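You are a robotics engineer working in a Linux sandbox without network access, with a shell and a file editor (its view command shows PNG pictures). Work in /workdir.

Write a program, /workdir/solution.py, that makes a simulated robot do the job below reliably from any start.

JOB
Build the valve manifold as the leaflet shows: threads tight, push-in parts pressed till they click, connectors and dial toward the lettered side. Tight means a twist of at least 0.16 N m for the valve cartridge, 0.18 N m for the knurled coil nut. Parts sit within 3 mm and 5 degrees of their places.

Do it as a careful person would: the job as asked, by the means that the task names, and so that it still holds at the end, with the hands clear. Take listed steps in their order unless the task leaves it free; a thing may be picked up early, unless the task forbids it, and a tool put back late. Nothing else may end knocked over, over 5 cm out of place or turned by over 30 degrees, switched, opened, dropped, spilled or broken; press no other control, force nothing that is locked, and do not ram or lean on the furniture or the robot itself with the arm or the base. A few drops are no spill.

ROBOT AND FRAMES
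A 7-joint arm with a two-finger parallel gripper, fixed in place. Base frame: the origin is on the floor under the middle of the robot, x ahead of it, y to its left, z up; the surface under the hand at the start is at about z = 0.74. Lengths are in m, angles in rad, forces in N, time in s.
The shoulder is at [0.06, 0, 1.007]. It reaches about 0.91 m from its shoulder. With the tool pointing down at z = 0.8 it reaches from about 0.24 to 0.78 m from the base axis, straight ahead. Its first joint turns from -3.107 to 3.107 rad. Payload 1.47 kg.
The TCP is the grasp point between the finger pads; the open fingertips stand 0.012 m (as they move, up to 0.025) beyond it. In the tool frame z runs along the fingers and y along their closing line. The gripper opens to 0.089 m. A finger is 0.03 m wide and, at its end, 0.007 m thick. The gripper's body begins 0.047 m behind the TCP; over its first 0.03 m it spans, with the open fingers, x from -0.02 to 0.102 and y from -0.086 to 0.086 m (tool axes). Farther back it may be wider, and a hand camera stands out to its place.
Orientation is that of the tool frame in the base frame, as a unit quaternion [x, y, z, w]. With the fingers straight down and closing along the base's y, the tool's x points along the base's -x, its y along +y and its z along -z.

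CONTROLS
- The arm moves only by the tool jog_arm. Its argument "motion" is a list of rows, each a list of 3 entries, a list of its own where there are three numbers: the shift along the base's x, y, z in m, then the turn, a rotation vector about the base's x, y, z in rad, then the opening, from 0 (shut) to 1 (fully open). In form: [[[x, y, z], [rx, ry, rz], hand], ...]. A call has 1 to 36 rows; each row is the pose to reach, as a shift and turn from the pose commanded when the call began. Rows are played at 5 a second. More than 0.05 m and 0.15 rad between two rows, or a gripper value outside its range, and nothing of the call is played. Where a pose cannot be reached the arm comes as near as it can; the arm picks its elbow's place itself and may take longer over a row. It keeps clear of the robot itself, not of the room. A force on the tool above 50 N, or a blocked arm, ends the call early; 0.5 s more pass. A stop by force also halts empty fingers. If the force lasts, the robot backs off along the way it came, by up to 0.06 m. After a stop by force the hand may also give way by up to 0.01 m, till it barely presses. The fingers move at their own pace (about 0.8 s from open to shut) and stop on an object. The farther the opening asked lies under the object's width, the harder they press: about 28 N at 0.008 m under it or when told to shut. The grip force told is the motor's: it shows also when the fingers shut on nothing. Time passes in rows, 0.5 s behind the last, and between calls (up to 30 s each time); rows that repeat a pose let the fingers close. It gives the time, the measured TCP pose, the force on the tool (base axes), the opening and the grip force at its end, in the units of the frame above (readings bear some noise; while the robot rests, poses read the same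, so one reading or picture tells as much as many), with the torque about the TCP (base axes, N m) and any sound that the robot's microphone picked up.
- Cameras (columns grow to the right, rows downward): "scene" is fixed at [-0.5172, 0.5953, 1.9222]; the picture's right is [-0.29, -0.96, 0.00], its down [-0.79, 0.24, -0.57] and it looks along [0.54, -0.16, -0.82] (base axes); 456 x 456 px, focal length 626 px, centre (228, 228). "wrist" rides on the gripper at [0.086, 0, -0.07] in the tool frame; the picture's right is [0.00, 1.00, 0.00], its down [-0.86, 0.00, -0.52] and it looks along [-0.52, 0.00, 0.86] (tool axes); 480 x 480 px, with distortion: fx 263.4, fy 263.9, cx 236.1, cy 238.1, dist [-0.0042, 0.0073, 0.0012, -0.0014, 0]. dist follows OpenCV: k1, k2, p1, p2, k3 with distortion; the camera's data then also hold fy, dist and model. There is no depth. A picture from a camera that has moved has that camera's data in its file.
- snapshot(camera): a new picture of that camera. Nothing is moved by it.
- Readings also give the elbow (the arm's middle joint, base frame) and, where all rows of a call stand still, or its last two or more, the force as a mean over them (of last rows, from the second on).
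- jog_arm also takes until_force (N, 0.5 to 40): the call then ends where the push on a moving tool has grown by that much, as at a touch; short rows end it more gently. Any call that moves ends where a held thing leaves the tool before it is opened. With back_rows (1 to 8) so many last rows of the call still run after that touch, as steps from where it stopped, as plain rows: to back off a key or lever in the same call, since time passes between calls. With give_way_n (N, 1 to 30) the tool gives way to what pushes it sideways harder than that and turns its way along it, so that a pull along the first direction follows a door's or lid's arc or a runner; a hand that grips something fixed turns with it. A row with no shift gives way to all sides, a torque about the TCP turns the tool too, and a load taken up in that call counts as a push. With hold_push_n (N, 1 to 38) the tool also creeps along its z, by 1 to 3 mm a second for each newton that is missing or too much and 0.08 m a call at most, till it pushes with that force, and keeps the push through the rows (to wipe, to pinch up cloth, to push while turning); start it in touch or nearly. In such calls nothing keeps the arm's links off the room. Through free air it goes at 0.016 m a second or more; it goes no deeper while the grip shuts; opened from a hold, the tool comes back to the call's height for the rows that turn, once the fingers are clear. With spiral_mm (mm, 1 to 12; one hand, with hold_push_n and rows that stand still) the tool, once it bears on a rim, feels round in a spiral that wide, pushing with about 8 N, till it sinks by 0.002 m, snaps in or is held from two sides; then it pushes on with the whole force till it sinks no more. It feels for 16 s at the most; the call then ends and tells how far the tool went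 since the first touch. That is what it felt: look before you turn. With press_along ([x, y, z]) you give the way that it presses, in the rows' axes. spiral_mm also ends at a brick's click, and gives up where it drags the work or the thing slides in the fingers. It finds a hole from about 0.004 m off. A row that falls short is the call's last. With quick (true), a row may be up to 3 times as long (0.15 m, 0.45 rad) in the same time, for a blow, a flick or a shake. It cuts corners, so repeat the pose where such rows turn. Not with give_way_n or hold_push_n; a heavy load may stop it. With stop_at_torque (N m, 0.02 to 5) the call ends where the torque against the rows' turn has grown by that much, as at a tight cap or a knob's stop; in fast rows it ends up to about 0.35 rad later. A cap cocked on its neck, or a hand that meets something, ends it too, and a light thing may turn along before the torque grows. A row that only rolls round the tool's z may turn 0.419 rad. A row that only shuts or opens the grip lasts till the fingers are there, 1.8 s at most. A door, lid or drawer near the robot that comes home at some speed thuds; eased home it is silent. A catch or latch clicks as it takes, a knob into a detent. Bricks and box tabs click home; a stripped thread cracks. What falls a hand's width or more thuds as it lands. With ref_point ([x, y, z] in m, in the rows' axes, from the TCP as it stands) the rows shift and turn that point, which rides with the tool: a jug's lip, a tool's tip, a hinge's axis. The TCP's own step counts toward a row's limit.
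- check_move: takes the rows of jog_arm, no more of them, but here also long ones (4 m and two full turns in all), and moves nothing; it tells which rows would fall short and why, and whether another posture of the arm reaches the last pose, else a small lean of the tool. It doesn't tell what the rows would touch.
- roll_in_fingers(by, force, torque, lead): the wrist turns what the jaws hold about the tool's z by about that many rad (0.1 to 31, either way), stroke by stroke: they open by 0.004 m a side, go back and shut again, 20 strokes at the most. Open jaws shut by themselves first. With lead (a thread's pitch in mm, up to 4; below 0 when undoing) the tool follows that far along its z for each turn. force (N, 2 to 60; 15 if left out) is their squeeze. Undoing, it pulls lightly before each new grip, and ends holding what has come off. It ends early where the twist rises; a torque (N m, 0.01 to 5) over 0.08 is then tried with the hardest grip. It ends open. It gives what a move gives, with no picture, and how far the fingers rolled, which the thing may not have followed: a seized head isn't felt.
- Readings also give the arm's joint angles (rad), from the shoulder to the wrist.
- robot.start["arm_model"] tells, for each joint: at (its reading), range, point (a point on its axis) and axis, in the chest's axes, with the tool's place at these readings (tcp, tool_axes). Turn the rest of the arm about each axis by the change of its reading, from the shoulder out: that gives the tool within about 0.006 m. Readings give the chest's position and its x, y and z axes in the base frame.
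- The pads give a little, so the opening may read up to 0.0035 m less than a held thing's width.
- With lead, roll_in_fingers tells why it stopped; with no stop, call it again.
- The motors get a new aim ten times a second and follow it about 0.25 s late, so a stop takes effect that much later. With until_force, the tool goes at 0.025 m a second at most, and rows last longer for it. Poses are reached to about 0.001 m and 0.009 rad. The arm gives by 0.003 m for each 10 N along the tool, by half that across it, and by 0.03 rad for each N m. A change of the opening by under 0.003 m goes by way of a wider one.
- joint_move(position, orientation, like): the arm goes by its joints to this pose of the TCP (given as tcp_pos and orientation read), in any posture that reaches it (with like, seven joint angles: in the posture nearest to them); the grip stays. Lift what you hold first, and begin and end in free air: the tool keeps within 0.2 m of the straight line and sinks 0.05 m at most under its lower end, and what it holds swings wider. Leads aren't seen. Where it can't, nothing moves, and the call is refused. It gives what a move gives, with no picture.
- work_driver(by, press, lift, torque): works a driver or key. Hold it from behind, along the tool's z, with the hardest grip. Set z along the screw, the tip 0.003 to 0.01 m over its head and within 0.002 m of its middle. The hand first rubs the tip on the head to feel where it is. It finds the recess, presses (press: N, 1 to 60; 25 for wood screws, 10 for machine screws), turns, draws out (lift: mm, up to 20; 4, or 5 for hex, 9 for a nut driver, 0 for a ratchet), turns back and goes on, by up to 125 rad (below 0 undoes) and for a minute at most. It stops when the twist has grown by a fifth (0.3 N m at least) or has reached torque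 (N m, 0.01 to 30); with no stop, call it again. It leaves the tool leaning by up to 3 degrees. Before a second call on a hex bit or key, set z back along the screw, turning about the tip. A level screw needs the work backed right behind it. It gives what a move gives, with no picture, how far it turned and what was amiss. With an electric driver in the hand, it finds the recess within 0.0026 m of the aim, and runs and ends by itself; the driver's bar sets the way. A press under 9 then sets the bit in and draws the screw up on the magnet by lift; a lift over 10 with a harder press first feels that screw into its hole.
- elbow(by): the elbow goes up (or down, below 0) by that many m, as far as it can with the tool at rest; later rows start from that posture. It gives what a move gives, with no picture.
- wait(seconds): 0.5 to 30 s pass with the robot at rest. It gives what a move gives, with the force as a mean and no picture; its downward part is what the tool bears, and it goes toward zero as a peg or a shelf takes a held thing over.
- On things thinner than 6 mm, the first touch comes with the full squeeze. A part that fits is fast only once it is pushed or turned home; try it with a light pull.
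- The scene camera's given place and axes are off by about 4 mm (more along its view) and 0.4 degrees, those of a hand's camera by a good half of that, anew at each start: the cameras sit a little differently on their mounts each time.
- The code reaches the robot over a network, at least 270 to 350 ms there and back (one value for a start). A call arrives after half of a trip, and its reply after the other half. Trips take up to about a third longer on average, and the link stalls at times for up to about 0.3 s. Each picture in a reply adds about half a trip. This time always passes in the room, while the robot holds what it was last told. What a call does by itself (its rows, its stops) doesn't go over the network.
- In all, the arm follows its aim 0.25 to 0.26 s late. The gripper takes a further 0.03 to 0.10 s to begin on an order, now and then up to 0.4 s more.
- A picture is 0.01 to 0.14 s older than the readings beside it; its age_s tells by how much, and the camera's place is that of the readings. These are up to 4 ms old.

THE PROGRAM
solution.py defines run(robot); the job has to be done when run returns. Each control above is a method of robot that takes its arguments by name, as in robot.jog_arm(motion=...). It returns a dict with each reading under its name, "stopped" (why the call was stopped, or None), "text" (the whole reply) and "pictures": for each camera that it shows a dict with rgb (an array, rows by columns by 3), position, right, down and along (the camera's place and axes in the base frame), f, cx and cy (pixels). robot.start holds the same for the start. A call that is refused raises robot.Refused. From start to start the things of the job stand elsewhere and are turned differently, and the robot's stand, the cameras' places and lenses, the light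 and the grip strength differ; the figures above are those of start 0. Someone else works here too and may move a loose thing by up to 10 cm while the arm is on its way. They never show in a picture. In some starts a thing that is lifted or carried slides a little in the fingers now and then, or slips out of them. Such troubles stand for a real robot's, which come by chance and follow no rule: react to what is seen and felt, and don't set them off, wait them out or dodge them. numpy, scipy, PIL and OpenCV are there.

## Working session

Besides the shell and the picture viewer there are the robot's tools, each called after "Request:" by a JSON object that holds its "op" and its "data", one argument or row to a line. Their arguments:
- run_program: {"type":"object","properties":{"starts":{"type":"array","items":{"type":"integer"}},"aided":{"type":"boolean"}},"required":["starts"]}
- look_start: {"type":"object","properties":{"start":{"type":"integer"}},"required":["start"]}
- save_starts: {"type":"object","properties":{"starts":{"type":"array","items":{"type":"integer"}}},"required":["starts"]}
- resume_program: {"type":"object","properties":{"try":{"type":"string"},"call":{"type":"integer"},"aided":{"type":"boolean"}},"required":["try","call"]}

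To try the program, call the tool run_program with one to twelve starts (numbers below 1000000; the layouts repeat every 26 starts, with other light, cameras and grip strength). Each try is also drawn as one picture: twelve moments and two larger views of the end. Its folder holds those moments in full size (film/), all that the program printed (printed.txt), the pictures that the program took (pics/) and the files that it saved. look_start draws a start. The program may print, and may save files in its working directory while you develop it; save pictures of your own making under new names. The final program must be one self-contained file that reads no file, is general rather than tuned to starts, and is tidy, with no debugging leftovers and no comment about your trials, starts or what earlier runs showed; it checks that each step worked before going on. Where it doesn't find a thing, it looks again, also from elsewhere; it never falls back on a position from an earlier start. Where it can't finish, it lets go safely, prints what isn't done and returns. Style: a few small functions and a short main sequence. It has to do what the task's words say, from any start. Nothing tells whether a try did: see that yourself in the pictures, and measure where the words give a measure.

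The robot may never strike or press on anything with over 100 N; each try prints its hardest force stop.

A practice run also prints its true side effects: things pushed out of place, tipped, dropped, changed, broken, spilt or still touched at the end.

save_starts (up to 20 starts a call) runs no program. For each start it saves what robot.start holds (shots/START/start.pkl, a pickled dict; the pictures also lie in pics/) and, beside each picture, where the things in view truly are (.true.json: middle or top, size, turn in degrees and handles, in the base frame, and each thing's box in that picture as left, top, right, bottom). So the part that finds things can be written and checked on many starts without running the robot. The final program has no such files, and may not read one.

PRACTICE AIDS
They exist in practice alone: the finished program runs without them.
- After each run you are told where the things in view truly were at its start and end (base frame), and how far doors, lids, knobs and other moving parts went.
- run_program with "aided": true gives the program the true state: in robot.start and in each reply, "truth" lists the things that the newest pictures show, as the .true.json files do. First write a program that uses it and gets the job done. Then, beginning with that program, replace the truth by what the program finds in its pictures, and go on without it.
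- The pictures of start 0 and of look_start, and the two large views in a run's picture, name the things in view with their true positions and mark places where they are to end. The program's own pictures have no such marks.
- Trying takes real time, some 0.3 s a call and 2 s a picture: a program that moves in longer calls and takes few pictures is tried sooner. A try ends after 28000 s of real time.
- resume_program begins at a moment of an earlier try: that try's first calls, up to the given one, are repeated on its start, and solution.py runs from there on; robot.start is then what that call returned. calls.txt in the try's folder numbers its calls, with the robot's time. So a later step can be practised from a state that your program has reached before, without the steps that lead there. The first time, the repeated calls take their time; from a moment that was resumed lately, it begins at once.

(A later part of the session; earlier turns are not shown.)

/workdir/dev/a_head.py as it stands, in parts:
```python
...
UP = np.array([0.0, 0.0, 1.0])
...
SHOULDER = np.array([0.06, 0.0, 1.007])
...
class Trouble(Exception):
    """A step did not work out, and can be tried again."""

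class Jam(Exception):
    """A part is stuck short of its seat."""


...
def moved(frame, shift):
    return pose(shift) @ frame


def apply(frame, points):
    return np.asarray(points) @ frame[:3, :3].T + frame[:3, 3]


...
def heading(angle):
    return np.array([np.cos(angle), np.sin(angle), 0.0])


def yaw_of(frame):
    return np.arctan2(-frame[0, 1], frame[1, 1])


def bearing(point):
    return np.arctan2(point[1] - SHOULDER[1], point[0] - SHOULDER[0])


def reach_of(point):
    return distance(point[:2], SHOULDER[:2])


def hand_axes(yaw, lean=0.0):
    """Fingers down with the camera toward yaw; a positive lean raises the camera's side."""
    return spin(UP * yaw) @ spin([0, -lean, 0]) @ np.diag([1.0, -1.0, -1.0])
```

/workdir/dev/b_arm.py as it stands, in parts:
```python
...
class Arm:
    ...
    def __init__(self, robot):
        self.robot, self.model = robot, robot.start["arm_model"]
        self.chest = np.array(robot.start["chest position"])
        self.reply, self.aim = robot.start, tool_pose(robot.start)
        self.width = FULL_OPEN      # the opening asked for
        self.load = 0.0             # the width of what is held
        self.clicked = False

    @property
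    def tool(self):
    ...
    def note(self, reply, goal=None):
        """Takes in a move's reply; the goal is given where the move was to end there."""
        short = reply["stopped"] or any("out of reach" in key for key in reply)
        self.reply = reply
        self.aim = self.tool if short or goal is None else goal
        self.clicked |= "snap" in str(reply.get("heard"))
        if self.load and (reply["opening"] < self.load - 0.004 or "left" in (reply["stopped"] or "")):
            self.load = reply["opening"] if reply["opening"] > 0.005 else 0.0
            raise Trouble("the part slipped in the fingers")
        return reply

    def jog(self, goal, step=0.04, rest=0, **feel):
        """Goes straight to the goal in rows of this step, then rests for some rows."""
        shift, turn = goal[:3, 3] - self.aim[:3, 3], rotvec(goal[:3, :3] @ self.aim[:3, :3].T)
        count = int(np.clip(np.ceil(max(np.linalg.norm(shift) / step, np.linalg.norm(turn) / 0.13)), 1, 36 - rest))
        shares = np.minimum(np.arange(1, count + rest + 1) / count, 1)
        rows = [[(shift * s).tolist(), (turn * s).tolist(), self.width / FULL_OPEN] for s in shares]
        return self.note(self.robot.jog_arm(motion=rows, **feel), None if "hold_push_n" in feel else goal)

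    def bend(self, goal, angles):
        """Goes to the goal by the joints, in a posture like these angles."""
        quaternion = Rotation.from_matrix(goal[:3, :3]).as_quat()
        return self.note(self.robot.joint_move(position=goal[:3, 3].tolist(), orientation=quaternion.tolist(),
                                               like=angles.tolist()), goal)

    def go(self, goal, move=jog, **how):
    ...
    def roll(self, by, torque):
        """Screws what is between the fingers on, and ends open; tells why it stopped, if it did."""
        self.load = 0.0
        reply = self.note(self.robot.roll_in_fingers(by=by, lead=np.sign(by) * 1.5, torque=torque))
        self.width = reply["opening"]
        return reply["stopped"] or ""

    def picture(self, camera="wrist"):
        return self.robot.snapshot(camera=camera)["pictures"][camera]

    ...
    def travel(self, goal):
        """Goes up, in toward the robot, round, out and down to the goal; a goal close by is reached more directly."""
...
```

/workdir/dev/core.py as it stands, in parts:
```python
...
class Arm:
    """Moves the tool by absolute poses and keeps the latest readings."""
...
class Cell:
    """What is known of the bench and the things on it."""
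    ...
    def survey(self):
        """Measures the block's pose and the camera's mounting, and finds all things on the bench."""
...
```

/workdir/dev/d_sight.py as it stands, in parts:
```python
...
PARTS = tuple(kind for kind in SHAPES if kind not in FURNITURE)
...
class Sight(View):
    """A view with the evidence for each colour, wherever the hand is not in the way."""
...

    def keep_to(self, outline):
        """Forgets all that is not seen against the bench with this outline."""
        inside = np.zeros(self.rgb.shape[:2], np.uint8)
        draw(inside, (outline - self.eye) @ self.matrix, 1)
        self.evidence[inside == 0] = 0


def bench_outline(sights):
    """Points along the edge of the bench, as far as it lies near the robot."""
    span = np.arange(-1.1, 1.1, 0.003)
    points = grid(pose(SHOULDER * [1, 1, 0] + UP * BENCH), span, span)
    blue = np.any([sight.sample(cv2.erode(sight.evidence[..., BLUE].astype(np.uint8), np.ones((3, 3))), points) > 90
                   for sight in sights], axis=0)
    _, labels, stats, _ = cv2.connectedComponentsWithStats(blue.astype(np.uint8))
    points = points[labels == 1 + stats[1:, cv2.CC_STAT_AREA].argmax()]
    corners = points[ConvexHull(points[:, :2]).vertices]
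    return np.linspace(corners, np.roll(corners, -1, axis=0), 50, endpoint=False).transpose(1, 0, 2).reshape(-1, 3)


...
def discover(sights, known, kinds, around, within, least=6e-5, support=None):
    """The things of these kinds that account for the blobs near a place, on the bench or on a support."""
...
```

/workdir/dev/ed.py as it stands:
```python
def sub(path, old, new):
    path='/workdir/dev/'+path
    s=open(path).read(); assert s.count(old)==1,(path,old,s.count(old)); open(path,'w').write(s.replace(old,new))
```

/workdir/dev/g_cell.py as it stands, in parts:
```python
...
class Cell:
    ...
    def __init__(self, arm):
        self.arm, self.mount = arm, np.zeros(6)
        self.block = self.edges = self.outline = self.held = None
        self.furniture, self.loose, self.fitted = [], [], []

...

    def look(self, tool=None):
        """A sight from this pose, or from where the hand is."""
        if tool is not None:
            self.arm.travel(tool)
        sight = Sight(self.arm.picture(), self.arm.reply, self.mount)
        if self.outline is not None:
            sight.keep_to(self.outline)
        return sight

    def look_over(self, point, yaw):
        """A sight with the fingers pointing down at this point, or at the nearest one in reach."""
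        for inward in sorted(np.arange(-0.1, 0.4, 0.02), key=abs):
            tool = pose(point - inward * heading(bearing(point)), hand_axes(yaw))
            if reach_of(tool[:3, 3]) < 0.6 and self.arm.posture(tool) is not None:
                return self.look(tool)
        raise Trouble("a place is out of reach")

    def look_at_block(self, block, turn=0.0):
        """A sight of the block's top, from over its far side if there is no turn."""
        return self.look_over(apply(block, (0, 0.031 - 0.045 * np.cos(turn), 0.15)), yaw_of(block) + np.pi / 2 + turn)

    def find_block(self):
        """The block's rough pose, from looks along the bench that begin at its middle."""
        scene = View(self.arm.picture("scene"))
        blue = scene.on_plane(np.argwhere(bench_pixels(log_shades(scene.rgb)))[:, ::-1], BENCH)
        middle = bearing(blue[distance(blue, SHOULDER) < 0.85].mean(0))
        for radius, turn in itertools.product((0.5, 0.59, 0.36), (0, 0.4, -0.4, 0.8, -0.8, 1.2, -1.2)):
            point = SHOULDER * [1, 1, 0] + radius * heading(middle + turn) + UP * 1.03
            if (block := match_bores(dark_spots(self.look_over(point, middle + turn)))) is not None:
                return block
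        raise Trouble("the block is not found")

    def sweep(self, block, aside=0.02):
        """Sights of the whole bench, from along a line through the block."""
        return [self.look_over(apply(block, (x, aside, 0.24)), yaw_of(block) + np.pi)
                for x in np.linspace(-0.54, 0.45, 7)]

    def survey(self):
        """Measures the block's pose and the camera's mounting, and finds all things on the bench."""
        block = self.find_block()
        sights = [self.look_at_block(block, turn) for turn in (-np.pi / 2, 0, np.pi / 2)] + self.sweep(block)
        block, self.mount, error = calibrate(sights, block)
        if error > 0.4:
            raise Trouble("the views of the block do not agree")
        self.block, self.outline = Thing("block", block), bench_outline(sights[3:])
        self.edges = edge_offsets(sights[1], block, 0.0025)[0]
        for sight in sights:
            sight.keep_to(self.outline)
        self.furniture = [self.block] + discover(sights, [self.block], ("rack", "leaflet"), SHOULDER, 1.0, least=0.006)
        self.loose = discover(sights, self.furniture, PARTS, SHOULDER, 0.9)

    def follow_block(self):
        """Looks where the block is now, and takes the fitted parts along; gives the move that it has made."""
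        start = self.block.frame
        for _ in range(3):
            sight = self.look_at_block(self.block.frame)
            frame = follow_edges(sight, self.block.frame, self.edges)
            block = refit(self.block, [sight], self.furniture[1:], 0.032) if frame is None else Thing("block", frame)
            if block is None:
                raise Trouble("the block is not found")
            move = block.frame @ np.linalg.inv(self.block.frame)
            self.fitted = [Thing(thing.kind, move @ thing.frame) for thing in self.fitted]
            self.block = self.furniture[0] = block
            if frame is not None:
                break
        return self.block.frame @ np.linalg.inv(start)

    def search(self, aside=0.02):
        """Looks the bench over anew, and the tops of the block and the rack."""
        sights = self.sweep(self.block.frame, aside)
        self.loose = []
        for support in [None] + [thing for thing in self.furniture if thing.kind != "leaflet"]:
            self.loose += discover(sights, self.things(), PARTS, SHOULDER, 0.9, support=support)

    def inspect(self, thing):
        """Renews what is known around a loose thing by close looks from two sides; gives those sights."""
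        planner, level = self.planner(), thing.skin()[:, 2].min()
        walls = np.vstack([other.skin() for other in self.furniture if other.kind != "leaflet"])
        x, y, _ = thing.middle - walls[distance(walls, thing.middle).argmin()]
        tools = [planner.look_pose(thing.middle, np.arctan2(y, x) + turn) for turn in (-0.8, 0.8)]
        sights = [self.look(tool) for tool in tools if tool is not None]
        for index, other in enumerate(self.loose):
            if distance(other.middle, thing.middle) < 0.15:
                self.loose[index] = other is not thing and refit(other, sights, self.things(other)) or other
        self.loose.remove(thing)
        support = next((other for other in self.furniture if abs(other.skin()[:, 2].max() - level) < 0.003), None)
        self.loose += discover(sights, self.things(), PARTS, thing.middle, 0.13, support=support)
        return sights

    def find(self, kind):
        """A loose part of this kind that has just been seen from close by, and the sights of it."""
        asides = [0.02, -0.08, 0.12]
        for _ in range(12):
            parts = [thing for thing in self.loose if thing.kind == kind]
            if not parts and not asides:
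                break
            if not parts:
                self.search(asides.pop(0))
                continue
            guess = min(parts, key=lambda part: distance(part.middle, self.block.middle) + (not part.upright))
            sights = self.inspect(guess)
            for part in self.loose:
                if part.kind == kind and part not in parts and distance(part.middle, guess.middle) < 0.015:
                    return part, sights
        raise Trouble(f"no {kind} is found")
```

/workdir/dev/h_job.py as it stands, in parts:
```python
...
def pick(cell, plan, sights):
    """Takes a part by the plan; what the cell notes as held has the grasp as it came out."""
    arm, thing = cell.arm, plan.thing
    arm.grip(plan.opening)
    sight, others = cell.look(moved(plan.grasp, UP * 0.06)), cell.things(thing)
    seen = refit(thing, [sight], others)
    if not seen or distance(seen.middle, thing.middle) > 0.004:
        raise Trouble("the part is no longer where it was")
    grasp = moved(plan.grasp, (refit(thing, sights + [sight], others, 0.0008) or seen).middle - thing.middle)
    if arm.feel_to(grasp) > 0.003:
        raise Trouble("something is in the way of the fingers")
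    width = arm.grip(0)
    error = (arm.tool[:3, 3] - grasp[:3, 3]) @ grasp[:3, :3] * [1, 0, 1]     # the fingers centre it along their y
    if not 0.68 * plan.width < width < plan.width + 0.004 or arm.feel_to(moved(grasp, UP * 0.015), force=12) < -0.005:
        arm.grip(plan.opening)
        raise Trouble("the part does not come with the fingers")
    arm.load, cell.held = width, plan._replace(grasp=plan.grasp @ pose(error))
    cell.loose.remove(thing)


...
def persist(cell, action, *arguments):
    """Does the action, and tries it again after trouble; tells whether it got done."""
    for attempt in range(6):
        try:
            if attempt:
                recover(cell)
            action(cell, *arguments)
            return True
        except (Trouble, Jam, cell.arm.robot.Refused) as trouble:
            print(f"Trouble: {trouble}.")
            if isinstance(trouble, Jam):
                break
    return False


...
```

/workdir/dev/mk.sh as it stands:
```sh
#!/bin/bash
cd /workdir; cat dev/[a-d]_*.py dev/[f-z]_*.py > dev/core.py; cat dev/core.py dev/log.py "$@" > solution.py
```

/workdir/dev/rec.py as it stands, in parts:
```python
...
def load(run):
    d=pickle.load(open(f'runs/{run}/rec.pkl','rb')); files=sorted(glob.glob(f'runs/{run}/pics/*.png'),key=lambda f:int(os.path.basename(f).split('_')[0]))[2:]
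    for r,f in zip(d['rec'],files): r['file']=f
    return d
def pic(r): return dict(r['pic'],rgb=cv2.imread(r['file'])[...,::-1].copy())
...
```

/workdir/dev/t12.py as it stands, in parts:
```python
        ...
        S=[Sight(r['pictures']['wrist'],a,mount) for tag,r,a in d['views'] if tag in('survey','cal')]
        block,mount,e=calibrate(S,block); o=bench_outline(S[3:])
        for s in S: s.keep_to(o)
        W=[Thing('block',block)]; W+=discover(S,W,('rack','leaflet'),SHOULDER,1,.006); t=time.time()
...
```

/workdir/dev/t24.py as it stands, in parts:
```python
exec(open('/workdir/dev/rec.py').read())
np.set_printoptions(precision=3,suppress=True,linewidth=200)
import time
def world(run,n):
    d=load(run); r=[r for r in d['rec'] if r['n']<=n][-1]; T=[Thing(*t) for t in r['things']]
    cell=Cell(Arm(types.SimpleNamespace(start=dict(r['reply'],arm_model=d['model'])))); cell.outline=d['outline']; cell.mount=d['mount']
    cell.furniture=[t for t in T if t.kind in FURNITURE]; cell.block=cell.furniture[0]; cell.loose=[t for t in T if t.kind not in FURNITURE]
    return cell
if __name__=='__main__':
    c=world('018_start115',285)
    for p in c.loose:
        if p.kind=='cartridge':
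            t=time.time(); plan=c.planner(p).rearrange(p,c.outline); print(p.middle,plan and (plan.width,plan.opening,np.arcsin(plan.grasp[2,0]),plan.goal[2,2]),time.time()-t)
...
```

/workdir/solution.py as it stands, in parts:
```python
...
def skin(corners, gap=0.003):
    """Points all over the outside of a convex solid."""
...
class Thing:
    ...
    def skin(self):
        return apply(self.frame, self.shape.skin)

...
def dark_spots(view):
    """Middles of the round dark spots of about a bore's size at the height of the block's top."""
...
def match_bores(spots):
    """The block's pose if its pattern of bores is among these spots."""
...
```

```bash
cd /workdir; cat > /tmp/e.py <<'E'
exec(open('/workdir/dev/ed.py').read())
sub('a_head.py','''class Jam(Exception):
    """A part is stuck short of its seat."""''','''class DeadEnd(Exception):
    """A step did not work out, and trying again would not help."""''')
import re
s=open('/workdir/dev/h_job.py').read().replace('Jam','DeadEnd'); open('/workdir/dev/h_job.py','w').write(s)
sub('h_job.py','for attempt in range(6):','for attempt in range(12):')
sub('b_arm.py','''            self.load = reply["opening"] if reply["opening"] > 0.005 else 0.0
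            raise''','''            self.load = 0.0
            width = self.note(self.robot.wait(seconds=1.5))["opening"]
            self.load = width if width > 0.005 else 0.0
            raise''')
sub('b_arm.py','''        """Goes to the goal by the joints, in a posture like these angles."""
        quaternion = Rotation.from_matrix(goal[:3, :3]).as_quat()
        return self.note(self.robot.joint_move(position=goal[:3, 3].tolist(), orientation=quaternion.tolist(),
                                               like=angles.tolist()), goal)
''','''        """Goes to the goal by the joints, in a posture like these angles; goes straight if that is refused."""
        position, orientation = goal[:3, 3].tolist(), Rotation.from_matrix(goal[:3, :3]).as_quat().tolist()
        try:
            return self.note(self.robot.joint_move(position=position, orientation=orientation,
                                                   like=angles.tolist()), goal)
        except self.robot.Refused:
            return self.jog(goal)
''')
sub('d_sight.py','''def bench_outline(sights):
    """Points along the edge of the bench, as far as it lies near the robot."""''','''def bench_outline(sights, known):
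    """Points along the edge of the bench, as far as these sights show it near the robot or it is known."""''')
sub('d_sight.py','''    points = points[labels == 1 + stats[1:, cv2.CC_STAT_AREA].argmax()]
''','''    points = np.vstack([known, points[labels == 1 + stats[1:, cv2.CC_STAT_AREA].argmax()]])
''')
sub('d_sight.py','''    corners = points[ConvexHull(points[:, :2]).vertices]
    return np.linspace(corners, np.roll(corners, -1, axis=0), 50, endpoint=False).transpose(1, 0, 2).reshape(-1, 3)''','''    corners = points[ConvexHull(points[:, :2]).vertices]
    return np.linspace(corners, np.roll(corners, -1, axis=0), 50, endpoint=False).reshape(-1, 3)''')
sub('g_cell.py','''        self.block = self.edges = self.outline = self.held = None
''','''        self.outline, self.block, self.edges, self.held = np.zeros((0, 3)), None, None, None
''')
sub('g_cell.py','''    def look(self, tool=None):
        """A sight from this pose, or from where the hand is."""
        if tool is not None:
            self.arm.travel(tool)
        sight = Sight(self.arm.picture(), self.arm.reply, self.mount)
        if self.outline is not None:
            sight.keep_to(self.outline)
        return sight
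''','''    def look(self, tool):
        self.arm.travel(tool)
        return Sight(self.arm.picture(), self.arm.reply, self.mount)

    def look_closely(self, tool):
        return self.look(tool).kept_to(self.outline)
''')
sub('d_sight.py','''    def keep_to(self, outline):
        """Forgets all that is not seen against the bench with this outline."""''','''    def kept_to(self, outline):
        """This sight, without all that is not seen against the bench with this outline."""''')
sub('d_sight.py','''        self.evidence[inside == 0] = 0
''','''        self.evidence[inside == 0] = 0
        return self
''')
sub('g_cell.py','''    def sweep(self, block, aside=0.02):
        """Sights of the whole bench, from along a line through the block."""
        return [self.look_over(apply(block, (x, aside, 0.24)), yaw_of(block) + np.pi)
                for x in np.linspace(-0.54, 0.45, 7)]
''','''    def sweep(self, block, radius=None):
        """Sights of the whole bench, from along a line through the block or from an arc round the robot."""
        if radius is None:
            return [self.look_over(apply(block, (x, 0.02, 0.24)), yaw_of(block) + np.pi)
                    for x in np.linspace(-0.54, 0.45, 7)]
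        turns = yaw_of(block) + np.pi / 2 + np.linspace(-1.25, 1.0, 9)
        return [self.look_over(around_robot(radius, turn, 1.03), turn - np.pi / 2) for turn in turns]
''')
sub('g_cell.py','''            point = SHOULDER * [1, 1, 0] + radius * heading(middle + turn) + UP * 1.03
            if (block := match_bores(dark_spots(self.look_over(point, middle + turn)))) is not None:''','''            sight = self.look_over(around_robot(radius, middle + turn, 1.03), middle + turn)
            if (block := match_bores(dark_spots(sight))) is not None:''')
sub('a_head.py','''def hand_axes(''','''def around_robot(reach, turn, height):
    return SHOULDER * [1, 1, 0] + reach * heading(turn) + UP * height


def hand_axes(''')
sub('g_cell.py','''bench_outline(sights[3:])
''','''bench_outline(sights[3:], self.outline)
''')
sub('g_cell.py','''        for sight in sights:
            sight.keep_to(self.outline)
        self.furniture''','''        sights = [sight.kept_to(self.outline) for sight in sights]
        self.furniture''')
sub('g_cell.py','''self.loose = discover(sights, self.furniture, PARTS, SHOULDER, 0.9)''','''self.loose = discover(sights, self.furniture, PARTS, SHOULDER, 0.95)''')
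sub('g_cell.py','''            sight = self.look_at_block(self.block.frame)
''','''            sight = self.look_at_block(self.block.frame).kept_to(self.outline)
''')
sub('g_cell.py','''    def search(self, aside=0.02):
        """Looks the bench over anew, and the tops of the block and the rack."""
        sights = self.sweep(self.block.frame, aside)
        self.loose = []
''','''    def search(self, radius=None):
        """Looks the bench over anew, and the tops of the block and the rack."""
        sights = self.sweep(self.block.frame, radius)
        self.outline, self.loose = bench_outline(sights, self.outline), []
        sights = [sight.kept_to(self.outline) for sight in sights]
''')
sub('g_cell.py','PARTS, SHOULDER, 0.9, support=support)','PARTS, SHOULDER, 0.95, support=support)')
sub('g_cell.py','sights = [self.look(tool) for tool in tools if tool is not None]','sights = [self.look_closely(tool) for tool in tools if tool is not None]')
sub('h_job.py','cell.look(moved(plan.grasp, UP * 0.06))','cell.look_closely(moved(plan.grasp, UP * 0.06))')
sub('g_cell.py','''        asides = [0.02, -0.08, 0.12]
        for _ in range(12):
            parts = [thing for thing in self.loose if thing.kind == kind]
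            if not parts and not asides:
                break
            if not parts:
                self.search(asides.pop(0))
                continue
''','''        searches = [0.59, 0.42, None, 0.52]
        for _ in range(12):
            while not (parts := [thing for thing in self.loose if thing.kind == kind]):
                if not searches:
                    raise DeadEnd(f"no {kind} is found")
                self.search(searches.pop(0))
''')
sub('g_cell.py','''        raise Trouble(f"no {kind} is found")''','''        raise Trouble(f"no {kind} is seen well")''')
sub('rec.py',"s.keep_to(","s.kept_to(")
sub('t12.py',"s.keep_to(","s.kept_to(")
sub('t12.py',"bench_outline(S[3:])","bench_outline(S[3:],np.zeros((0,3)))")
E
python /tmp/e.py; dev/mk.sh; python -c "exec(open('solution.py').read().split('import pickle, time')[0])"; grep -n "outline" dev/f_plan.py dev/h_job.py; cat > dev/t25.py <<'E'
exec(open('/workdir/dev/t24.py').read().split("if __name__=='__main__':\n    c=")[0])
for run in ['017_start104','017_start106','017_start107','017_start109','017_start110','017_start112','018_start105','018_start115','018_start128']:
    d=load(run); r=[r for r in d['rec'] if r['things']][0]; b=Thing(*r['things'][0]); o=d['outline']; m=yaw_of(b.frame)+np.pi/2
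    E=ConvexHull(o[:,:2]).equations; out=[]
    for rad in (.42,.59,.85):
        ts=np.arange(-2,2,.05); ins=[t for t in ts if (E[:,:2]@around_robot(rad,m+t,0)[:2]+E[:,2]).max()<0]
        out.append('%.2f: %.2f..%.2f'%(rad,min(ins),max(ins)))
    print(run,'m %.2f'%m,'block b %.2f r %.2f'%(bearing(b.middle)-m,reach_of(b.middle)),out,[(k,'%.2f'%min(reach_of(p) for p in Thing(k,f).skin())) for k,f in r['things'][1:3]])
E
python dev/t25.py
```

```text
dev/f_plan.py:116:    def free_spots(self, outline, near, radius):
dev/f_plan.py:120:        edges = ConvexHull(outline[:, :2]).equations
dev/f_plan.py:130:    def rearrange(self, thing, outline):
dev/f_plan.py:136:        spots = self.free_spots(outline, thing.middle, thing.shape.radius)
dev/h_job.py:54:        if plan := cell.planner(thing).rearrange(thing, cell.outline):
dev/h_job.py:57:        if thing is part and not cell.planner(*near).rearrange(part, cell.outline):
017_start104 m 0.79 block b 0.24 r 0.51 ['0.42: -0.85..0.85', '0.59: -0.90..1.10', '0.85: -0.55..0.80'] [('rack', '0.50'), ('leaflet', '0.70')]
017_start106 m 0.00 block b 0.07 r 0.43 ['0.42: -1.05..1.05', '0.59: -1.20..1.20', '0.85: -0.70..0.80'] [('leaflet', '0.63'), ('rack', '0.39')]
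017_start107 m 0.00 block b 0.19 r 0.43 ['0.42: -1.05..1.05', '0.59: -1.05..1.20', '0.85: -0.65..0.80'] [('rack', '0.41'), ('leaflet', '0.64')]
017_start109 m 0.00 block b 0.15 r 0.53 ['0.42: -0.75..0.75', '0.59: -1.00..1.00', '0.85: -0.65..0.75'] [('leaflet', '0.73'), ('rack', '0.50')]
017_start110 m 0.79 block b 0.14 r 0.50 ['0.42: -0.85..0.85', '0.59: -1.05..1.10', '0.85: -0.65..0.80'] [('leaflet', '0.70'), ('rack', '0.47')]
017_start112 m 0.79 block b 0.05 r 0.49 ['0.42: -0.85..0.85', '0.59: -1.10..1.10', '0.85: -0.70..0.75'] [('leaflet', '0.67'), ('rack', '0.44')]
018_start105 m 0.78 block b 0.04 r 0.54 ['0.42: -0.70..0.70', '0.59: -1.00..1.00', '0.85: -0.70..0.75'] [('rack', '0.49'), ('leaflet', '0.75')]
018_start115 m 0.79 block b 0.05 r 0.49 ['0.42: -0.85..0.85', '0.59: -1.10..1.10', '0.85: -0.70..0.75'] [('rack', '0.44'), ('leaflet', '0.74')]
018_start128 m 0.79 block b 0.14 r 0.50 ['0.42: -0.85..0.85', '0.59: -1.05..1.10', '0.85: -0.65..0.80'] [('leaflet', '0.70'), ('rack', '0.47')]
```

```bash
cd /workdir; sed -i 's/np.linspace(-1.25, 1.0, 9)/np.linspace(-1.0, 0.8, 8)/' dev/g_cell.py; dev/mk.sh; python -m pyflakes dev/core.py 2>&1 | head; cat dev/g_cell.py | sed -n 1,140p; cat > dev/t26.py <<'E'
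exec(open('/workdir/dev/t24.py').read().split("if __name__=='__main__':\n    c=")[0])
d=load('018_start115'); R=d['rec']; it=iter(R)
class Rob:
    Refused=KeyError
    start=dict(R[0]['reply'],arm_model=d['model'])
def picture(arm,camera='wrist'):
    r=next(it); arm.reply=r['reply']; return pic(r)
Arm.picture=picture; Arm.travel=lambda a,g:None
c=Cell(Arm(Rob())); c.survey(); print(len(c.loose),c.outline.shape)
it=iter([r for r in R if 'search' in r['who']]); c.search(); print(len(c.loose),c.outline.shape); c.search(.59); print(len(c.loose),c.outline.shape)
E
time python dev/t26.py
```

```text
python3.13: No module named pyflakes
# ---------------------------------------------------------------- knowing the bench

class Cell:
    """What is known of the bench and the things on it."""

    def __init__(self, arm):
        self.arm, self.mount = arm, np.zeros(6)
        self.outline, self.block, self.edges, self.held = np.zeros((0, 3)), None, None, None
        self.furniture, self.loose, self.fitted = [], [], []

    def things(self, *but):
        return [thing for thing in self.furniture + self.loose + self.fitted if thing not in but]

    def planner(self, *but):
        return Planner(self.arm, self.things(*but))

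    def look(self, tool):
        self.arm.travel(tool)
        return Sight(self.arm.picture(), self.arm.reply, self.mount)

    def look_closely(self, tool):
        return self.look(tool).kept_to(self.outline)

    def look_over(self, point, yaw):
        """A sight with the fingers pointing down at this point, or at the nearest one in reach."""
        for inward in sorted(np.arange(-0.1, 0.4, 0.02), key=abs):
            tool = pose(point - inward * heading(bearing(point)), hand_axes(yaw))
            if reach_of(tool[:3, 3]) < 0.6 and self.arm.posture(tool) is not None:
                return self.look(tool)
        raise Trouble("a place is out of reach")

    def look_at_block(self, block, turn=0.0):
        """A sight of the block's top, from over its far side if there is no turn."""
        return self.look_over(apply(block, (0, 0.031 - 0.045 * np.cos(turn), 0.15)), yaw_of(block) + np.pi / 2 + turn)

    def find_block(self):
        """The block's rough pose, from looks along the bench that begin at its middle."""
        scene = View(self.arm.picture("scene"))
        blue = scene.on_plane(np.argwhere(bench_pixels(log_shades(scene.rgb)))[:, ::-1], BENCH)
        middle = bearing(blue[distance(blue, SHOULDER) < 0.85].mean(0))
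        for radius, turn in itertools.product((0.5, 0.59, 0.36), (0, 0.4, -0.4, 0.8, -0.8, 1.2, -1.2)):
            sight = self.look_over(around_robot(radius, middle + turn, 1.03), middle + turn)
            if (block := match_bores(dark_spots(sight))) is not None:
                return block
        raise Trouble("the block is not found")

    def sweep(self, block, radius=None):
        """Sights of the whole bench, from along a line through the block or from an arc round the robot."""
        if radius is None:
            return [self.look_over(apply(block, (x, 0.02, 0.24)), yaw_of(block) + np.pi)
                    for x in np.linspace(-0.54, 0.45, 7)]
        turns = yaw_of(block) + np.pi / 2 + np.linspace(-1.0, 0.8, 8)
        return [self.look_over(around_robot(radius, turn, 1.03), turn - np.pi / 2) for turn in turns]

    def survey(self):
        """Measures the block's pose and the camera's mounting, and finds all things on the bench."""
        block = self.find_block()
        sights = [self.look_at_block(block, turn) for turn in (-np.pi / 2, 0, np.pi / 2)] + self.sweep(block)
        block, self.mount, error = calibrate(sights, block)
        if error > 0.4:
            raise Trouble("the views of the block do not agree")
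        self.block, self.outline = Thing("block", block), bench_outline(sights[3:], self.outline)
        self.edges = edge_offsets(sights[1], block, 0.0025)[0]
        sights = [sight.kept_to(self.outline) for sight in sights]
        self.furniture = [self.block] + discover(sights, [self.block], ("rack", "leaflet"), SHOULDER, 1.0, least=0.006)
        self.loose = discover(sights, self.furniture, PARTS, SHOULDER, 0.95)

    def follow_block(self):
        """Looks where the block is now, and takes the fitted parts along; gives the move that it has made."""
        start = self.block.frame
        for _ in range(3):
            sight = self.look_at_block(self.block.frame).kept_to(self.outline)
            frame = follow_edges(sight, self.block.frame, self.edges)
            block = refit(self.block, [sight], self.furniture[1:], 0.032) if frame is None else Thing("block", frame)
            if block is None:
                raise Trouble("the block is not found")
            move = block.frame @ np.linalg.inv(self.block.frame)
            self.fitted = [Thing(thing.kind, move @ thing.frame) for thing in self.fitted]
            self.block = self.furniture[0] = block
            if frame is not None:
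                break
        return self.block.frame @ np.linalg.inv(start)

    def search(self, radius=None):
        """Looks the bench over anew, and the tops of the block and the rack."""
        sights = self.sweep(self.block.frame, radius)
        self.outline, self.loose = bench_outline(sights, self.outline), []
        sights = [sight.kept_to(self.outline) for sight in sights]
        for support in [None] + [thing for thing in self.furniture if thing.kind != "leaflet"]:
            self.loose += discover(sights, self.things(), PARTS, SHOULDER, 0.95, support=support)

    def inspect(self, thing):
        """Renews what is known around a loose thing by close looks from two sides; gives those sights."""
        planner, level = self.planner(), thing.skin()[:, 2].min()
        walls = np.vstack([other.skin() for other in self.furniture if other.kind != "leaflet"])
        x, y, _ = thing.middle - walls[distance(walls, thing.middle).argmin()]
        tools = [planner.look_pose(thing.middle, np.arctan2(y, x) + turn) for turn in (-0.8, 0.8)]
        sights = [self.look_closely(tool) for tool in tools if tool is not None]
        for index, other in enumerate(self.loose):
            if distance(other.middle, thing.middle) < 0.15:
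                self.loose[index] = other is not thing and refit(other, sights, self.things(other)) or other
        self.loose.remove(thing)
        support = next((other for other in self.furniture if abs(other.skin()[:, 2].max() - level) < 0.003), None)
        self.loose += discover(sights, self.things(), PARTS, thing.middle, 0.13, support=support)
        return sights

    def find(self, kind):
        """A loose part of this kind that has just been seen from close by, and the sights of it."""
        searches = [0.59, 0.42, None, 0.52]
        for _ in range(12):
            while not (parts := [thing for thing in self.loose if thing.kind == kind]):
                if not searches:
                    raise DeadEnd(f"no {kind} is found")
                self.search(searches.pop(0))
            guess = min(parts, key=lambda part: distance(part.middle, self.block.middle) + (not part.upright))
            sights = self.inspect(guess)
            for part in self.loose:
                if part.kind == kind and part not in parts and distance(part.middle, guess.middle) < 0.015:
                    return part, sights
        raise Trouble(f"no {kind} is seen well")
18 (950, 3)
16 (1100, 3)
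16 (1150, 3)
real	1m36.538s
user	1m39.116s
sys	0m0.727s
```

Request:
{"op": "run_program", "data": {
  "starts": [109,110,112,120,105,128],
  "aided": true
}}

```text
start 109: the program ran to its end; ended at 716 s after 315 calls; force stops 0; side effects: none; picture: runs/020_start109/film.png
truly, at the start (base frame, m): gauze strainer middle [0.726, -0.072, 0.749], turned -15.0 degrees; solenoid coil middle [0.702, 0.005, 0.76], turned 89.0 degrees; gauze strainer middle [0.675, -0.052, 0.749], turned 12.0 degrees; solenoid coil middle [0.66, -0.163, 0.76], turned -105.0 degrees; steel poppet middle [0.474, 0.021, 0.751], turned -26.0 degrees; steel poppet middle [0.418, 0.441, 0.751], turned -26.0 degrees; valve cartridge middle [0.398, 0.304, 0.778], turned 68.0 degrees; knurled coil nut middle [0.425, -0.173, 0.747], turned 77.0 degrees; coil connector middle [0.518, -0.11, 0.757], turned 171.0 degrees; valve cartridge middle [0.743, 0.191, 0.778], turned 34.0 degrees; knurled coil nut middle [0.756, -0.272, 0.747], turned -21.0 degrees; coil connector middle [0.404, -0.312, 0.757], turned 104.0 degrees; brass bung middle [0.434, 0.511, 0.752], turned 22.0 degrees; brass bung middle [0.663, 0.261, 0.752], turned -56.0 degrees; red dust stopper middle [0.477, 0.471, 0.751], turned 29.0 degrees; red dust stopper middle [0.476, 0.271, 0.751], turned -39.0 degrees
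truly, at the end (base frame, m): solenoid coil middle [0.702, 0.005, 0.76], turned 89.0 degrees; solenoid coil middle [0.66, -0.163, 0.76], turned -105.0 degrees; valve cartridge middle [0.613, 0.158, 0.804], turned 46.0 degrees; knurled coil nut middle [0.425, -0.173, 0.747], turned 77.0 degrees; coil connector middle [0.518, -0.11, 0.757], turned 171.0 degrees; valve cartridge middle [0.613, 0.082, 0.804], turned 33.0 degrees; knurled coil nut middle [0.756, -0.272, 0.747], turned -21.0 degrees; coil connector middle [0.404, -0.312, 0.757], turned 104.0 degrees; brass bung middle [0.553, -0.012, 0.789], turned -30.0 degrees; brass bung middle [0.551, 0.034, 0.784], turned -78.0 degrees; red dust stopper middle [0.477, 0.471, 0.751], turned 29.0 degrees; red dust stopper middle [0.476, 0.271, 0.751], turned -39.0 degrees; red dust stopper middle [0.453, 0.073, 0.751], turned 174.0 degrees; small pressure gauge middle [0.431, 0.4, 0.773], turned 159.0 degrees; machined manifold block middle [0.585, 0.08, 0.761], turned -90.0 degrees; leaflet middle [0.884, 0.119, 0.873], turned -92.0 degrees
survey differs ['poppet'] lack []
put down cartridge(0.7431 0.1908 0.778 yaw 158 tilt 0) 111
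bung 4 # 314 Trouble: the bung does not click home.
Not fitted: bung, stopper, stopper, stopper, coil, coil, nut, nut, connector, connector, gauge
clock 715.7 calls 315 MB 255 cpu 66

start 110: the program ran to its end; ended at 1475 s after 612 calls; force stops 0; side effects: none; picture: runs/020_start110/film.png
truly, at the start (base frame, m): gauze strainer middle [0.509, 0.417, 0.749], turned 97.0 degrees; solenoid coil middle [0.312, 0.279, 0.76], turned 28.0 degrees; gauze strainer middle [0.504, 0.282, 0.749], turned 179.0 degrees; solenoid coil middle [0.453, 0.458, 0.76], turned 120.0 degrees; steel poppet middle [0.221, 0.415, 0.751], turned 167.0 degrees; steel poppet middle [0.113, 0.339, 0.751], turned 133.0 degrees; valve cartridge middle [-0.031, 0.588, 0.778], turned 93.0 degrees; knurled coil nut middle [0.545, 0.078, 0.747], turned -67.0 degrees; coil connector middle [0.572, 0.306, 0.757], turned 117.0 degrees; valve cartridge middle [0.252, 0.711, 0.778], turned -66.0 degrees; knurled coil nut middle [0.367, 0.21, 0.747], turned 13.0 degrees; coil connector middle [0.397, 0.157, 0.757], turned 147.0 degrees; brass bung middle [0.235, 0.315, 0.752], turned 149.0 degrees; brass bung middle [0.345, 0.621, 0.752], turned -76.0 degrees; red dust stopper middle [0.098, 0.443, 0.751], turned 24.0 degrees; red dust stopper middle [0.219, 0.369, 0.751], turned -24.0 degrees
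truly, at the end (base frame, m): solenoid coil middle [0.365, 0.41, 0.814], turned -45.0 degrees; solenoid coil middle [0.311, 0.464, 0.814], turned -45.0 degrees; valve cartridge middle [0.376, 0.421, 0.804], turned 56.0 degrees; knurled coil nut middle [0.376, 0.421, 0.842], turned -83.0 degrees; coil connector middle [0.297, 0.45, 0.832], turned 135.0 degrees; valve cartridge middle [0.322, 0.474, 0.804], turned -61.0 degrees; knurled coil nut middle [0.322, 0.474, 0.842], turned -20.0 degrees; coil connector middle [0.351, 0.396, 0.832], turned 135.0 degrees; brass bung middle [0.366, 0.343, 0.785], turned 126.0 degrees; brass bung middle [0.398, 0.31, 0.784], turned -123.0 degrees; red dust stopper middle [0.333, 0.375, 0.785], turned -8.0 degrees; red dust stopper middle [0.301, 0.408, 0.785], turned -24.0 degrees; red dust stopper middle [0.268, 0.44, 0.785], turned 29.0 degrees; small pressure gauge middle [0.432, 0.364, 0.803], turned -45.0 degrees; machined manifold block middle [0.357, 0.399, 0.761], turned -45.0 degrees; leaflet middle [0.568, 0.616, 0.873], turned -44.0 degrees
put down cartridge(0.2524 0.7113 0.778 yaw -2 tilt 0) 104
The manifold is built.
clock 1475.0 calls 612 MB 255 cpu 85

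start 112: the program ran to its end; ended at 1550 s after 661 calls; force stops 0; side effects: none; picture: runs/020_start112/film.png
truly, at the start (base frame, m): gauze strainer middle [0.401, 0.108, 0.749], turned 40.0 degrees; solenoid coil middle [0.398, 0.515, 0.76], turned -34.0 degrees; gauze strainer middle [0.376, 0.24, 0.749], turned 31.0 degrees; solenoid coil middle [0.691, 0.114, 0.76], turned 131.0 degrees; steel poppet middle [0.269, 0.213, 0.751], turned -126.0 degrees; steel poppet middle [0.141, 0.718, 0.751], turned 84.0 degrees; valve cartridge middle [0.216, 0.364, 0.778], turned 136.0 degrees; knurled coil nut middle [0.702, 0.027, 0.747], turned -170.0 degrees; coil connector middle [0.623, 0.156, 0.757], turned 174.0 degrees; valve cartridge middle [0.0, 0.53, 0.778], turned 43.0 degrees; knurled coil nut middle [0.482, 0.202, 0.747], turned -129.0 degrees; coil connector middle [0.563, -0.052, 0.757], turned 88.0 degrees; brass bung middle [0.06, 0.668, 0.752], turned 168.0 degrees; brass bung middle [0.001, 0.612, 0.752], turned -107.0 degrees; red dust stopper middle [0.236, 0.615, 0.751], turned -126.0 degrees; red dust stopper middle [0.245, 0.297, 0.751], turned 76.0 degrees
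truly, at the end (base frame, m): solenoid coil middle [0.346, 0.429, 0.814], turned -45.0 degrees; solenoid coil middle [0.4, 0.375, 0.814], turned -45.0 degrees; valve cartridge middle [0.357, 0.439, 0.804], turned 136.0 degrees; knurled coil nut middle [0.411, 0.385, 0.842], turned 168.0 degrees; coil connector middle [0.332, 0.414, 0.832], turned 135.0 degrees; valve cartridge middle [0.411, 0.385, 0.804], turned -2.0 degrees; knurled coil nut middle [0.357, 0.439, 0.842], turned -156.0 degrees; coil connector middle [0.386, 0.361, 0.832], turned 135.0 degrees; brass bung middle [0.401, 0.308, 0.785], turned 84.0 degrees; brass bung middle [0.433, 0.275, 0.784], turned 153.0 degrees; red dust stopper middle [0.336, 0.372, 0.785], turned -141.0 degrees; red dust stopper middle [0.303, 0.405, 0.785], turned 72.0 degrees; red dust stopper middle [0.368, 0.34, 0.785], turned -111.0 degrees; small pressure gauge middle [0.467, 0.329, 0.803], turned -45.0 degrees; machined manifold block middle [0.392, 0.364, 0.761], turned -45.0 degrees; leaflet middle [0.696, 0.494, 0.873], turned -33.0 degrees
strainer 5 # 44 Trouble: the part slipped in the fingers.
put down poppet(0.1412 0.7187 0.751 yaw 73 tilt 0) 222
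The manifold is built.
clock 1549.6 calls 661 MB 255 cpu 104

start 120: the program ran to its end; ended at 1015 s after 427 calls; force stops 0; side effects: none; picture: runs/020_start120/film.png
truly, at the start (base frame, m): gauze strainer middle [0.472, 0.248, 0.749], turned 169.0 degrees; solenoid coil middle [0.713, 0.089, 0.76], turned 45.0 degrees; gauze strainer middle [0.639, 0.353, 0.749], turned 155.0 degrees; solenoid coil middle [0.738, 0.309, 0.76], turned -142.0 degrees; steel poppet middle [0.537, 0.572, 0.751], turned -9.0 degrees; steel poppet middle [0.271, 0.508, 0.751], turned 161.0 degrees; valve cartridge middle [0.439, 0.748, 0.778], turned -57.0 degrees; knurled coil nut middle [0.53, 0.269, 0.747], turned -130.0 degrees; coil connector middle [0.42, 0.417, 0.757], turned -28.0 degrees; valve cartridge middle [0.246, 0.469, 0.778], turned 5.0 degrees; knurled coil nut middle [0.632, 0.125, 0.747], turned -86.0 degrees; coil connector middle [0.473, 0.346, 0.757], turned -9.0 degrees; brass bung middle [0.226, 0.556, 0.752], turned -156.0 degrees; brass bung middle [0.091, 0.651, 0.752], turned 2.0 degrees; red dust stopper middle [0.407, 0.685, 0.751], turned -73.0 degrees; red dust stopper middle [0.168, 0.546, 0.751], turned -52.0 degrees
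truly, at the end (base frame, m): solenoid coil middle [0.713, 0.089, 0.76], turned 45.0 degrees; solenoid coil middle [0.738, 0.309, 0.76], turned -142.0 degrees; steel poppet middle [0.54, 0.381, 0.759], turned 19.0 degrees; valve cartridge middle [0.517, 0.491, 0.804], turned -72.0 degrees; knurled coil nut middle [0.53, 0.269, 0.747], turned -130.0 degrees; coil connector middle [0.42, 0.417, 0.757], turned -28.0 degrees; valve cartridge middle [0.463, 0.545, 0.804], turned 1.0 degrees; knurled coil nut middle [0.632, 0.125, 0.747], turned -86.0 degrees; coil connector middle [0.473, 0.346, 0.757], turned -9.0 degrees; brass bung middle [0.508, 0.414, 0.788], turned 170.0 degrees; brass bung middle [0.091, 0.651, 0.752], turned 2.0 degrees; red dust stopper middle [0.407, 0.685, 0.751], turned -73.0 degrees; red dust stopper middle [0.168, 0.546, 0.751], turned -52.0 degrees; red dust stopper middle [0.299, 0.426, 0.751], turned -33.0 degrees; small pressure gauge middle [0.332, 0.361, 0.773], turned -35.0 degrees; machined manifold block middle [0.499, 0.47, 0.761], turned -45.0 degrees
put down cartridge(0.4385 0.7485 0.778 yaw 2 tilt 0) 161
put down poppet(0.5363 0.5726 0.751 yaw 69 tilt 0) 223
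poppet 4 # 274 Trouble: the part does not come with the fingers.
poppet 4 # 303 Trouble: something is in the way of the fingers.
put down poppet(0.3358 0.4528 0.747 yaw -44 tilt 90) 334
put down poppet(0.6009 0.2187 0.747 yaw 155 tilt 90) 358
bung 3 # 426 Trouble: the bung does not click home.
Not fitted: bung, bung, stopper, stopper, stopper, coil, coil, nut, nut, connector, connector, gauge
clock 1014.4 calls 427 MB 255 cpu 119

start 105: the program ran to its end; ended at 1861 s after 811 calls; force stops 0; side effects: none; picture: runs/020_start105/film.png
truly, at the start (base frame, m): gauze strainer middle [0.466, 0.129, 0.749], turned 84.0 degrees; solenoid coil middle [0.473, 0.541, 0.76], turned -84.0 degrees; gauze strainer middle [0.49, 0.167, 0.749], turned -104.0 degrees; solenoid coil middle [0.763, 0.043, 0.76], turned 10.0 degrees; steel poppet middle [0.248, 0.651, 0.751], turned 140.0 degrees; steel poppet middle [0.144, 0.417, 0.751], turned 25.0 degrees; valve cartridge middle [0.294, 0.316, 0.778], turned -19.0 degrees; knurled coil nut middle [0.588, 0.426, 0.747], turned 132.0 degrees; coil connector middle [0.611, 0.093, 0.757], turned -99.0 degrees; valve cartridge middle [0.361, 0.554, 0.778], turned -93.0 degrees; knurled coil nut middle [0.556, 0.268, 0.747], turned 128.0 degrees; coil connector middle [0.76, 0.468, 0.757], turned 125.0 degrees; brass bung middle [0.233, 0.361, 0.752], turned 31.0 degrees; brass bung middle [0.197, 0.465, 0.752], turned -105.0 degrees; red dust stopper middle [0.035, 0.643, 0.751], turned 133.0 degrees; red dust stopper middle [0.291, 0.46, 0.751], turned -138.0 degrees
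truly, at the end (base frame, m): solenoid coil middle [0.382, 0.464, 0.814], turned -45.0 degrees; solenoid coil middle [0.435, 0.41, 0.814], turned -45.0 degrees; valve cartridge middle [0.393, 0.474, 0.804], turned -16.0 degrees; knurled coil nut middle [0.393, 0.474, 0.842], turned 113.0 degrees; coil connector middle [0.368, 0.45, 0.832], turned -45.0 degrees; valve cartridge middle [0.446, 0.421, 0.804], turned -105.0 degrees; knurled coil nut middle [0.446, 0.421, 0.842], turned 85.0 degrees; coil connector middle [0.421, 0.396, 0.832], turned 135.0 degrees; brass bung middle [0.436, 0.343, 0.785], turned 12.0 degrees; brass bung middle [0.469, 0.31, 0.785], turned -133.0 degrees; red dust stopper middle [0.404, 0.375, 0.785], turned 31.0 degrees; red dust stopper middle [0.339, 0.441, 0.785], turned 143.0 degrees; red dust stopper middle [0.371, 0.408, 0.785], turned -36.0 degrees; small pressure gauge middle [0.508, 0.365, 0.808], turned -51.0 degrees; machined manifold block middle [0.428, 0.399, 0.761], turned -45.0 degrees; leaflet middle [0.584, 0.676, 0.873], turned -48.0 degrees
put down connector(0.7597 0.4676 0.757 yaw 34 tilt 0) 532
connector 5 # 559 Trouble: the part does not come with the fingers.
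gauge 7 # 673 Trouble: the part slipped in the fingers.
put down gauge(0.2813 0.6660 0.750 yaw 46 tilt 90) 709
gauge 7 # 737 Trouble: the part slipped in the fingers.
put down gauge(0.5308 0.1143 0.750 yaw -43 tilt 90) 768
gauge 7 # 810 Trouble: the gauge does not click home.
Not fitted: gauge
clock 1860.9 calls 811 MB 255 cpu 133

start 128: the program ran to its end; ended at 1671 s after 719 calls; force stops 0; side effects: none; picture: runs/020_start128/film.png
truly, at the start (base frame, m): gauze strainer middle [0.577, 0.135, 0.749], turned -161.0 degrees; solenoid coil middle [0.452, 0.182, 0.76], turned -15.0 degrees; gauze strainer middle [0.61, 0.188, 0.749], turned -28.0 degrees; solenoid coil middle [0.565, -0.029, 0.76], turned 159.0 degrees; steel poppet middle [0.424, 0.536, 0.751], turned -135.0 degrees; steel poppet middle [0.191, 0.328, 0.751], turned 73.0 degrees; valve cartridge middle [0.157, 0.408, 0.778], turned 10.0 degrees; knurled coil nut middle [0.583, 0.352, 0.747], turned 102.0 degrees; coil connector middle [0.346, 0.213, 0.757], turned -159.0 degrees; valve cartridge middle [0.168, 0.708, 0.778], turned -172.0 degrees; knurled coil nut middle [0.676, 0.074, 0.747], turned -59.0 degrees; coil connector middle [0.409, 0.088, 0.757], turned 179.0 degrees; brass bung middle [0.047, 0.485, 0.752], turned -167.0 degrees; brass bung middle [0.264, 0.272, 0.752], turned -29.0 degrees; red dust stopper middle [0.074, 0.774, 0.751], turned -175.0 degrees; red dust stopper middle [0.245, 0.594, 0.751], turned -75.0 degrees
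truly, at the end (base frame, m): solenoid coil middle [0.312, 0.463, 0.814], turned -45.0 degrees; solenoid coil middle [0.365, 0.41, 0.814], turned -45.0 degrees; valve cartridge middle [0.322, 0.474, 0.804], turned -13.0 degrees; knurled coil nut middle [0.322, 0.474, 0.842], turned 72.0 degrees; coil connector middle [0.298, 0.449, 0.832], turned 135.0 degrees; valve cartridge middle [0.376, 0.421, 0.804], turned -177.0 degrees; knurled coil nut middle [0.376, 0.421, 0.842], turned -68.0 degrees; coil connector middle [0.351, 0.396, 0.832], turned 135.0 degrees; brass bung middle [0.398, 0.31, 0.785], turned 143.0 degrees; brass bung middle [0.366, 0.343, 0.784], turned -32.0 degrees; red dust stopper middle [0.333, 0.375, 0.785], turned 135.0 degrees; red dust stopper middle [0.301, 0.408, 0.785], turned -90.0 degrees; red dust stopper middle [0.268, 0.44, 0.785], turned -75.0 degrees; small pressure gauge middle [0.432, 0.364, 0.803], turned -45.0 degrees; machined manifold block middle [0.357, 0.399, 0.761], turned -45.0 degrees; leaflet middle [0.542, 0.635, 0.873], turned -38.0 degrees
put down cartridge(0.1678 0.7072 0.778 yaw 128 tilt 0) 127
put down stopper(0.0742 0.7741 0.751 yaw 55 tilt 0) 358
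put down gauge(0.2431 0.6639 0.750 yaw -58 tilt 90) 658
put down gauge(0.5808 0.2814 0.750 yaw -89 tilt 90) 681
The manifold is built.
clock 1670.8 calls 719 MB 256 cpu 108
```

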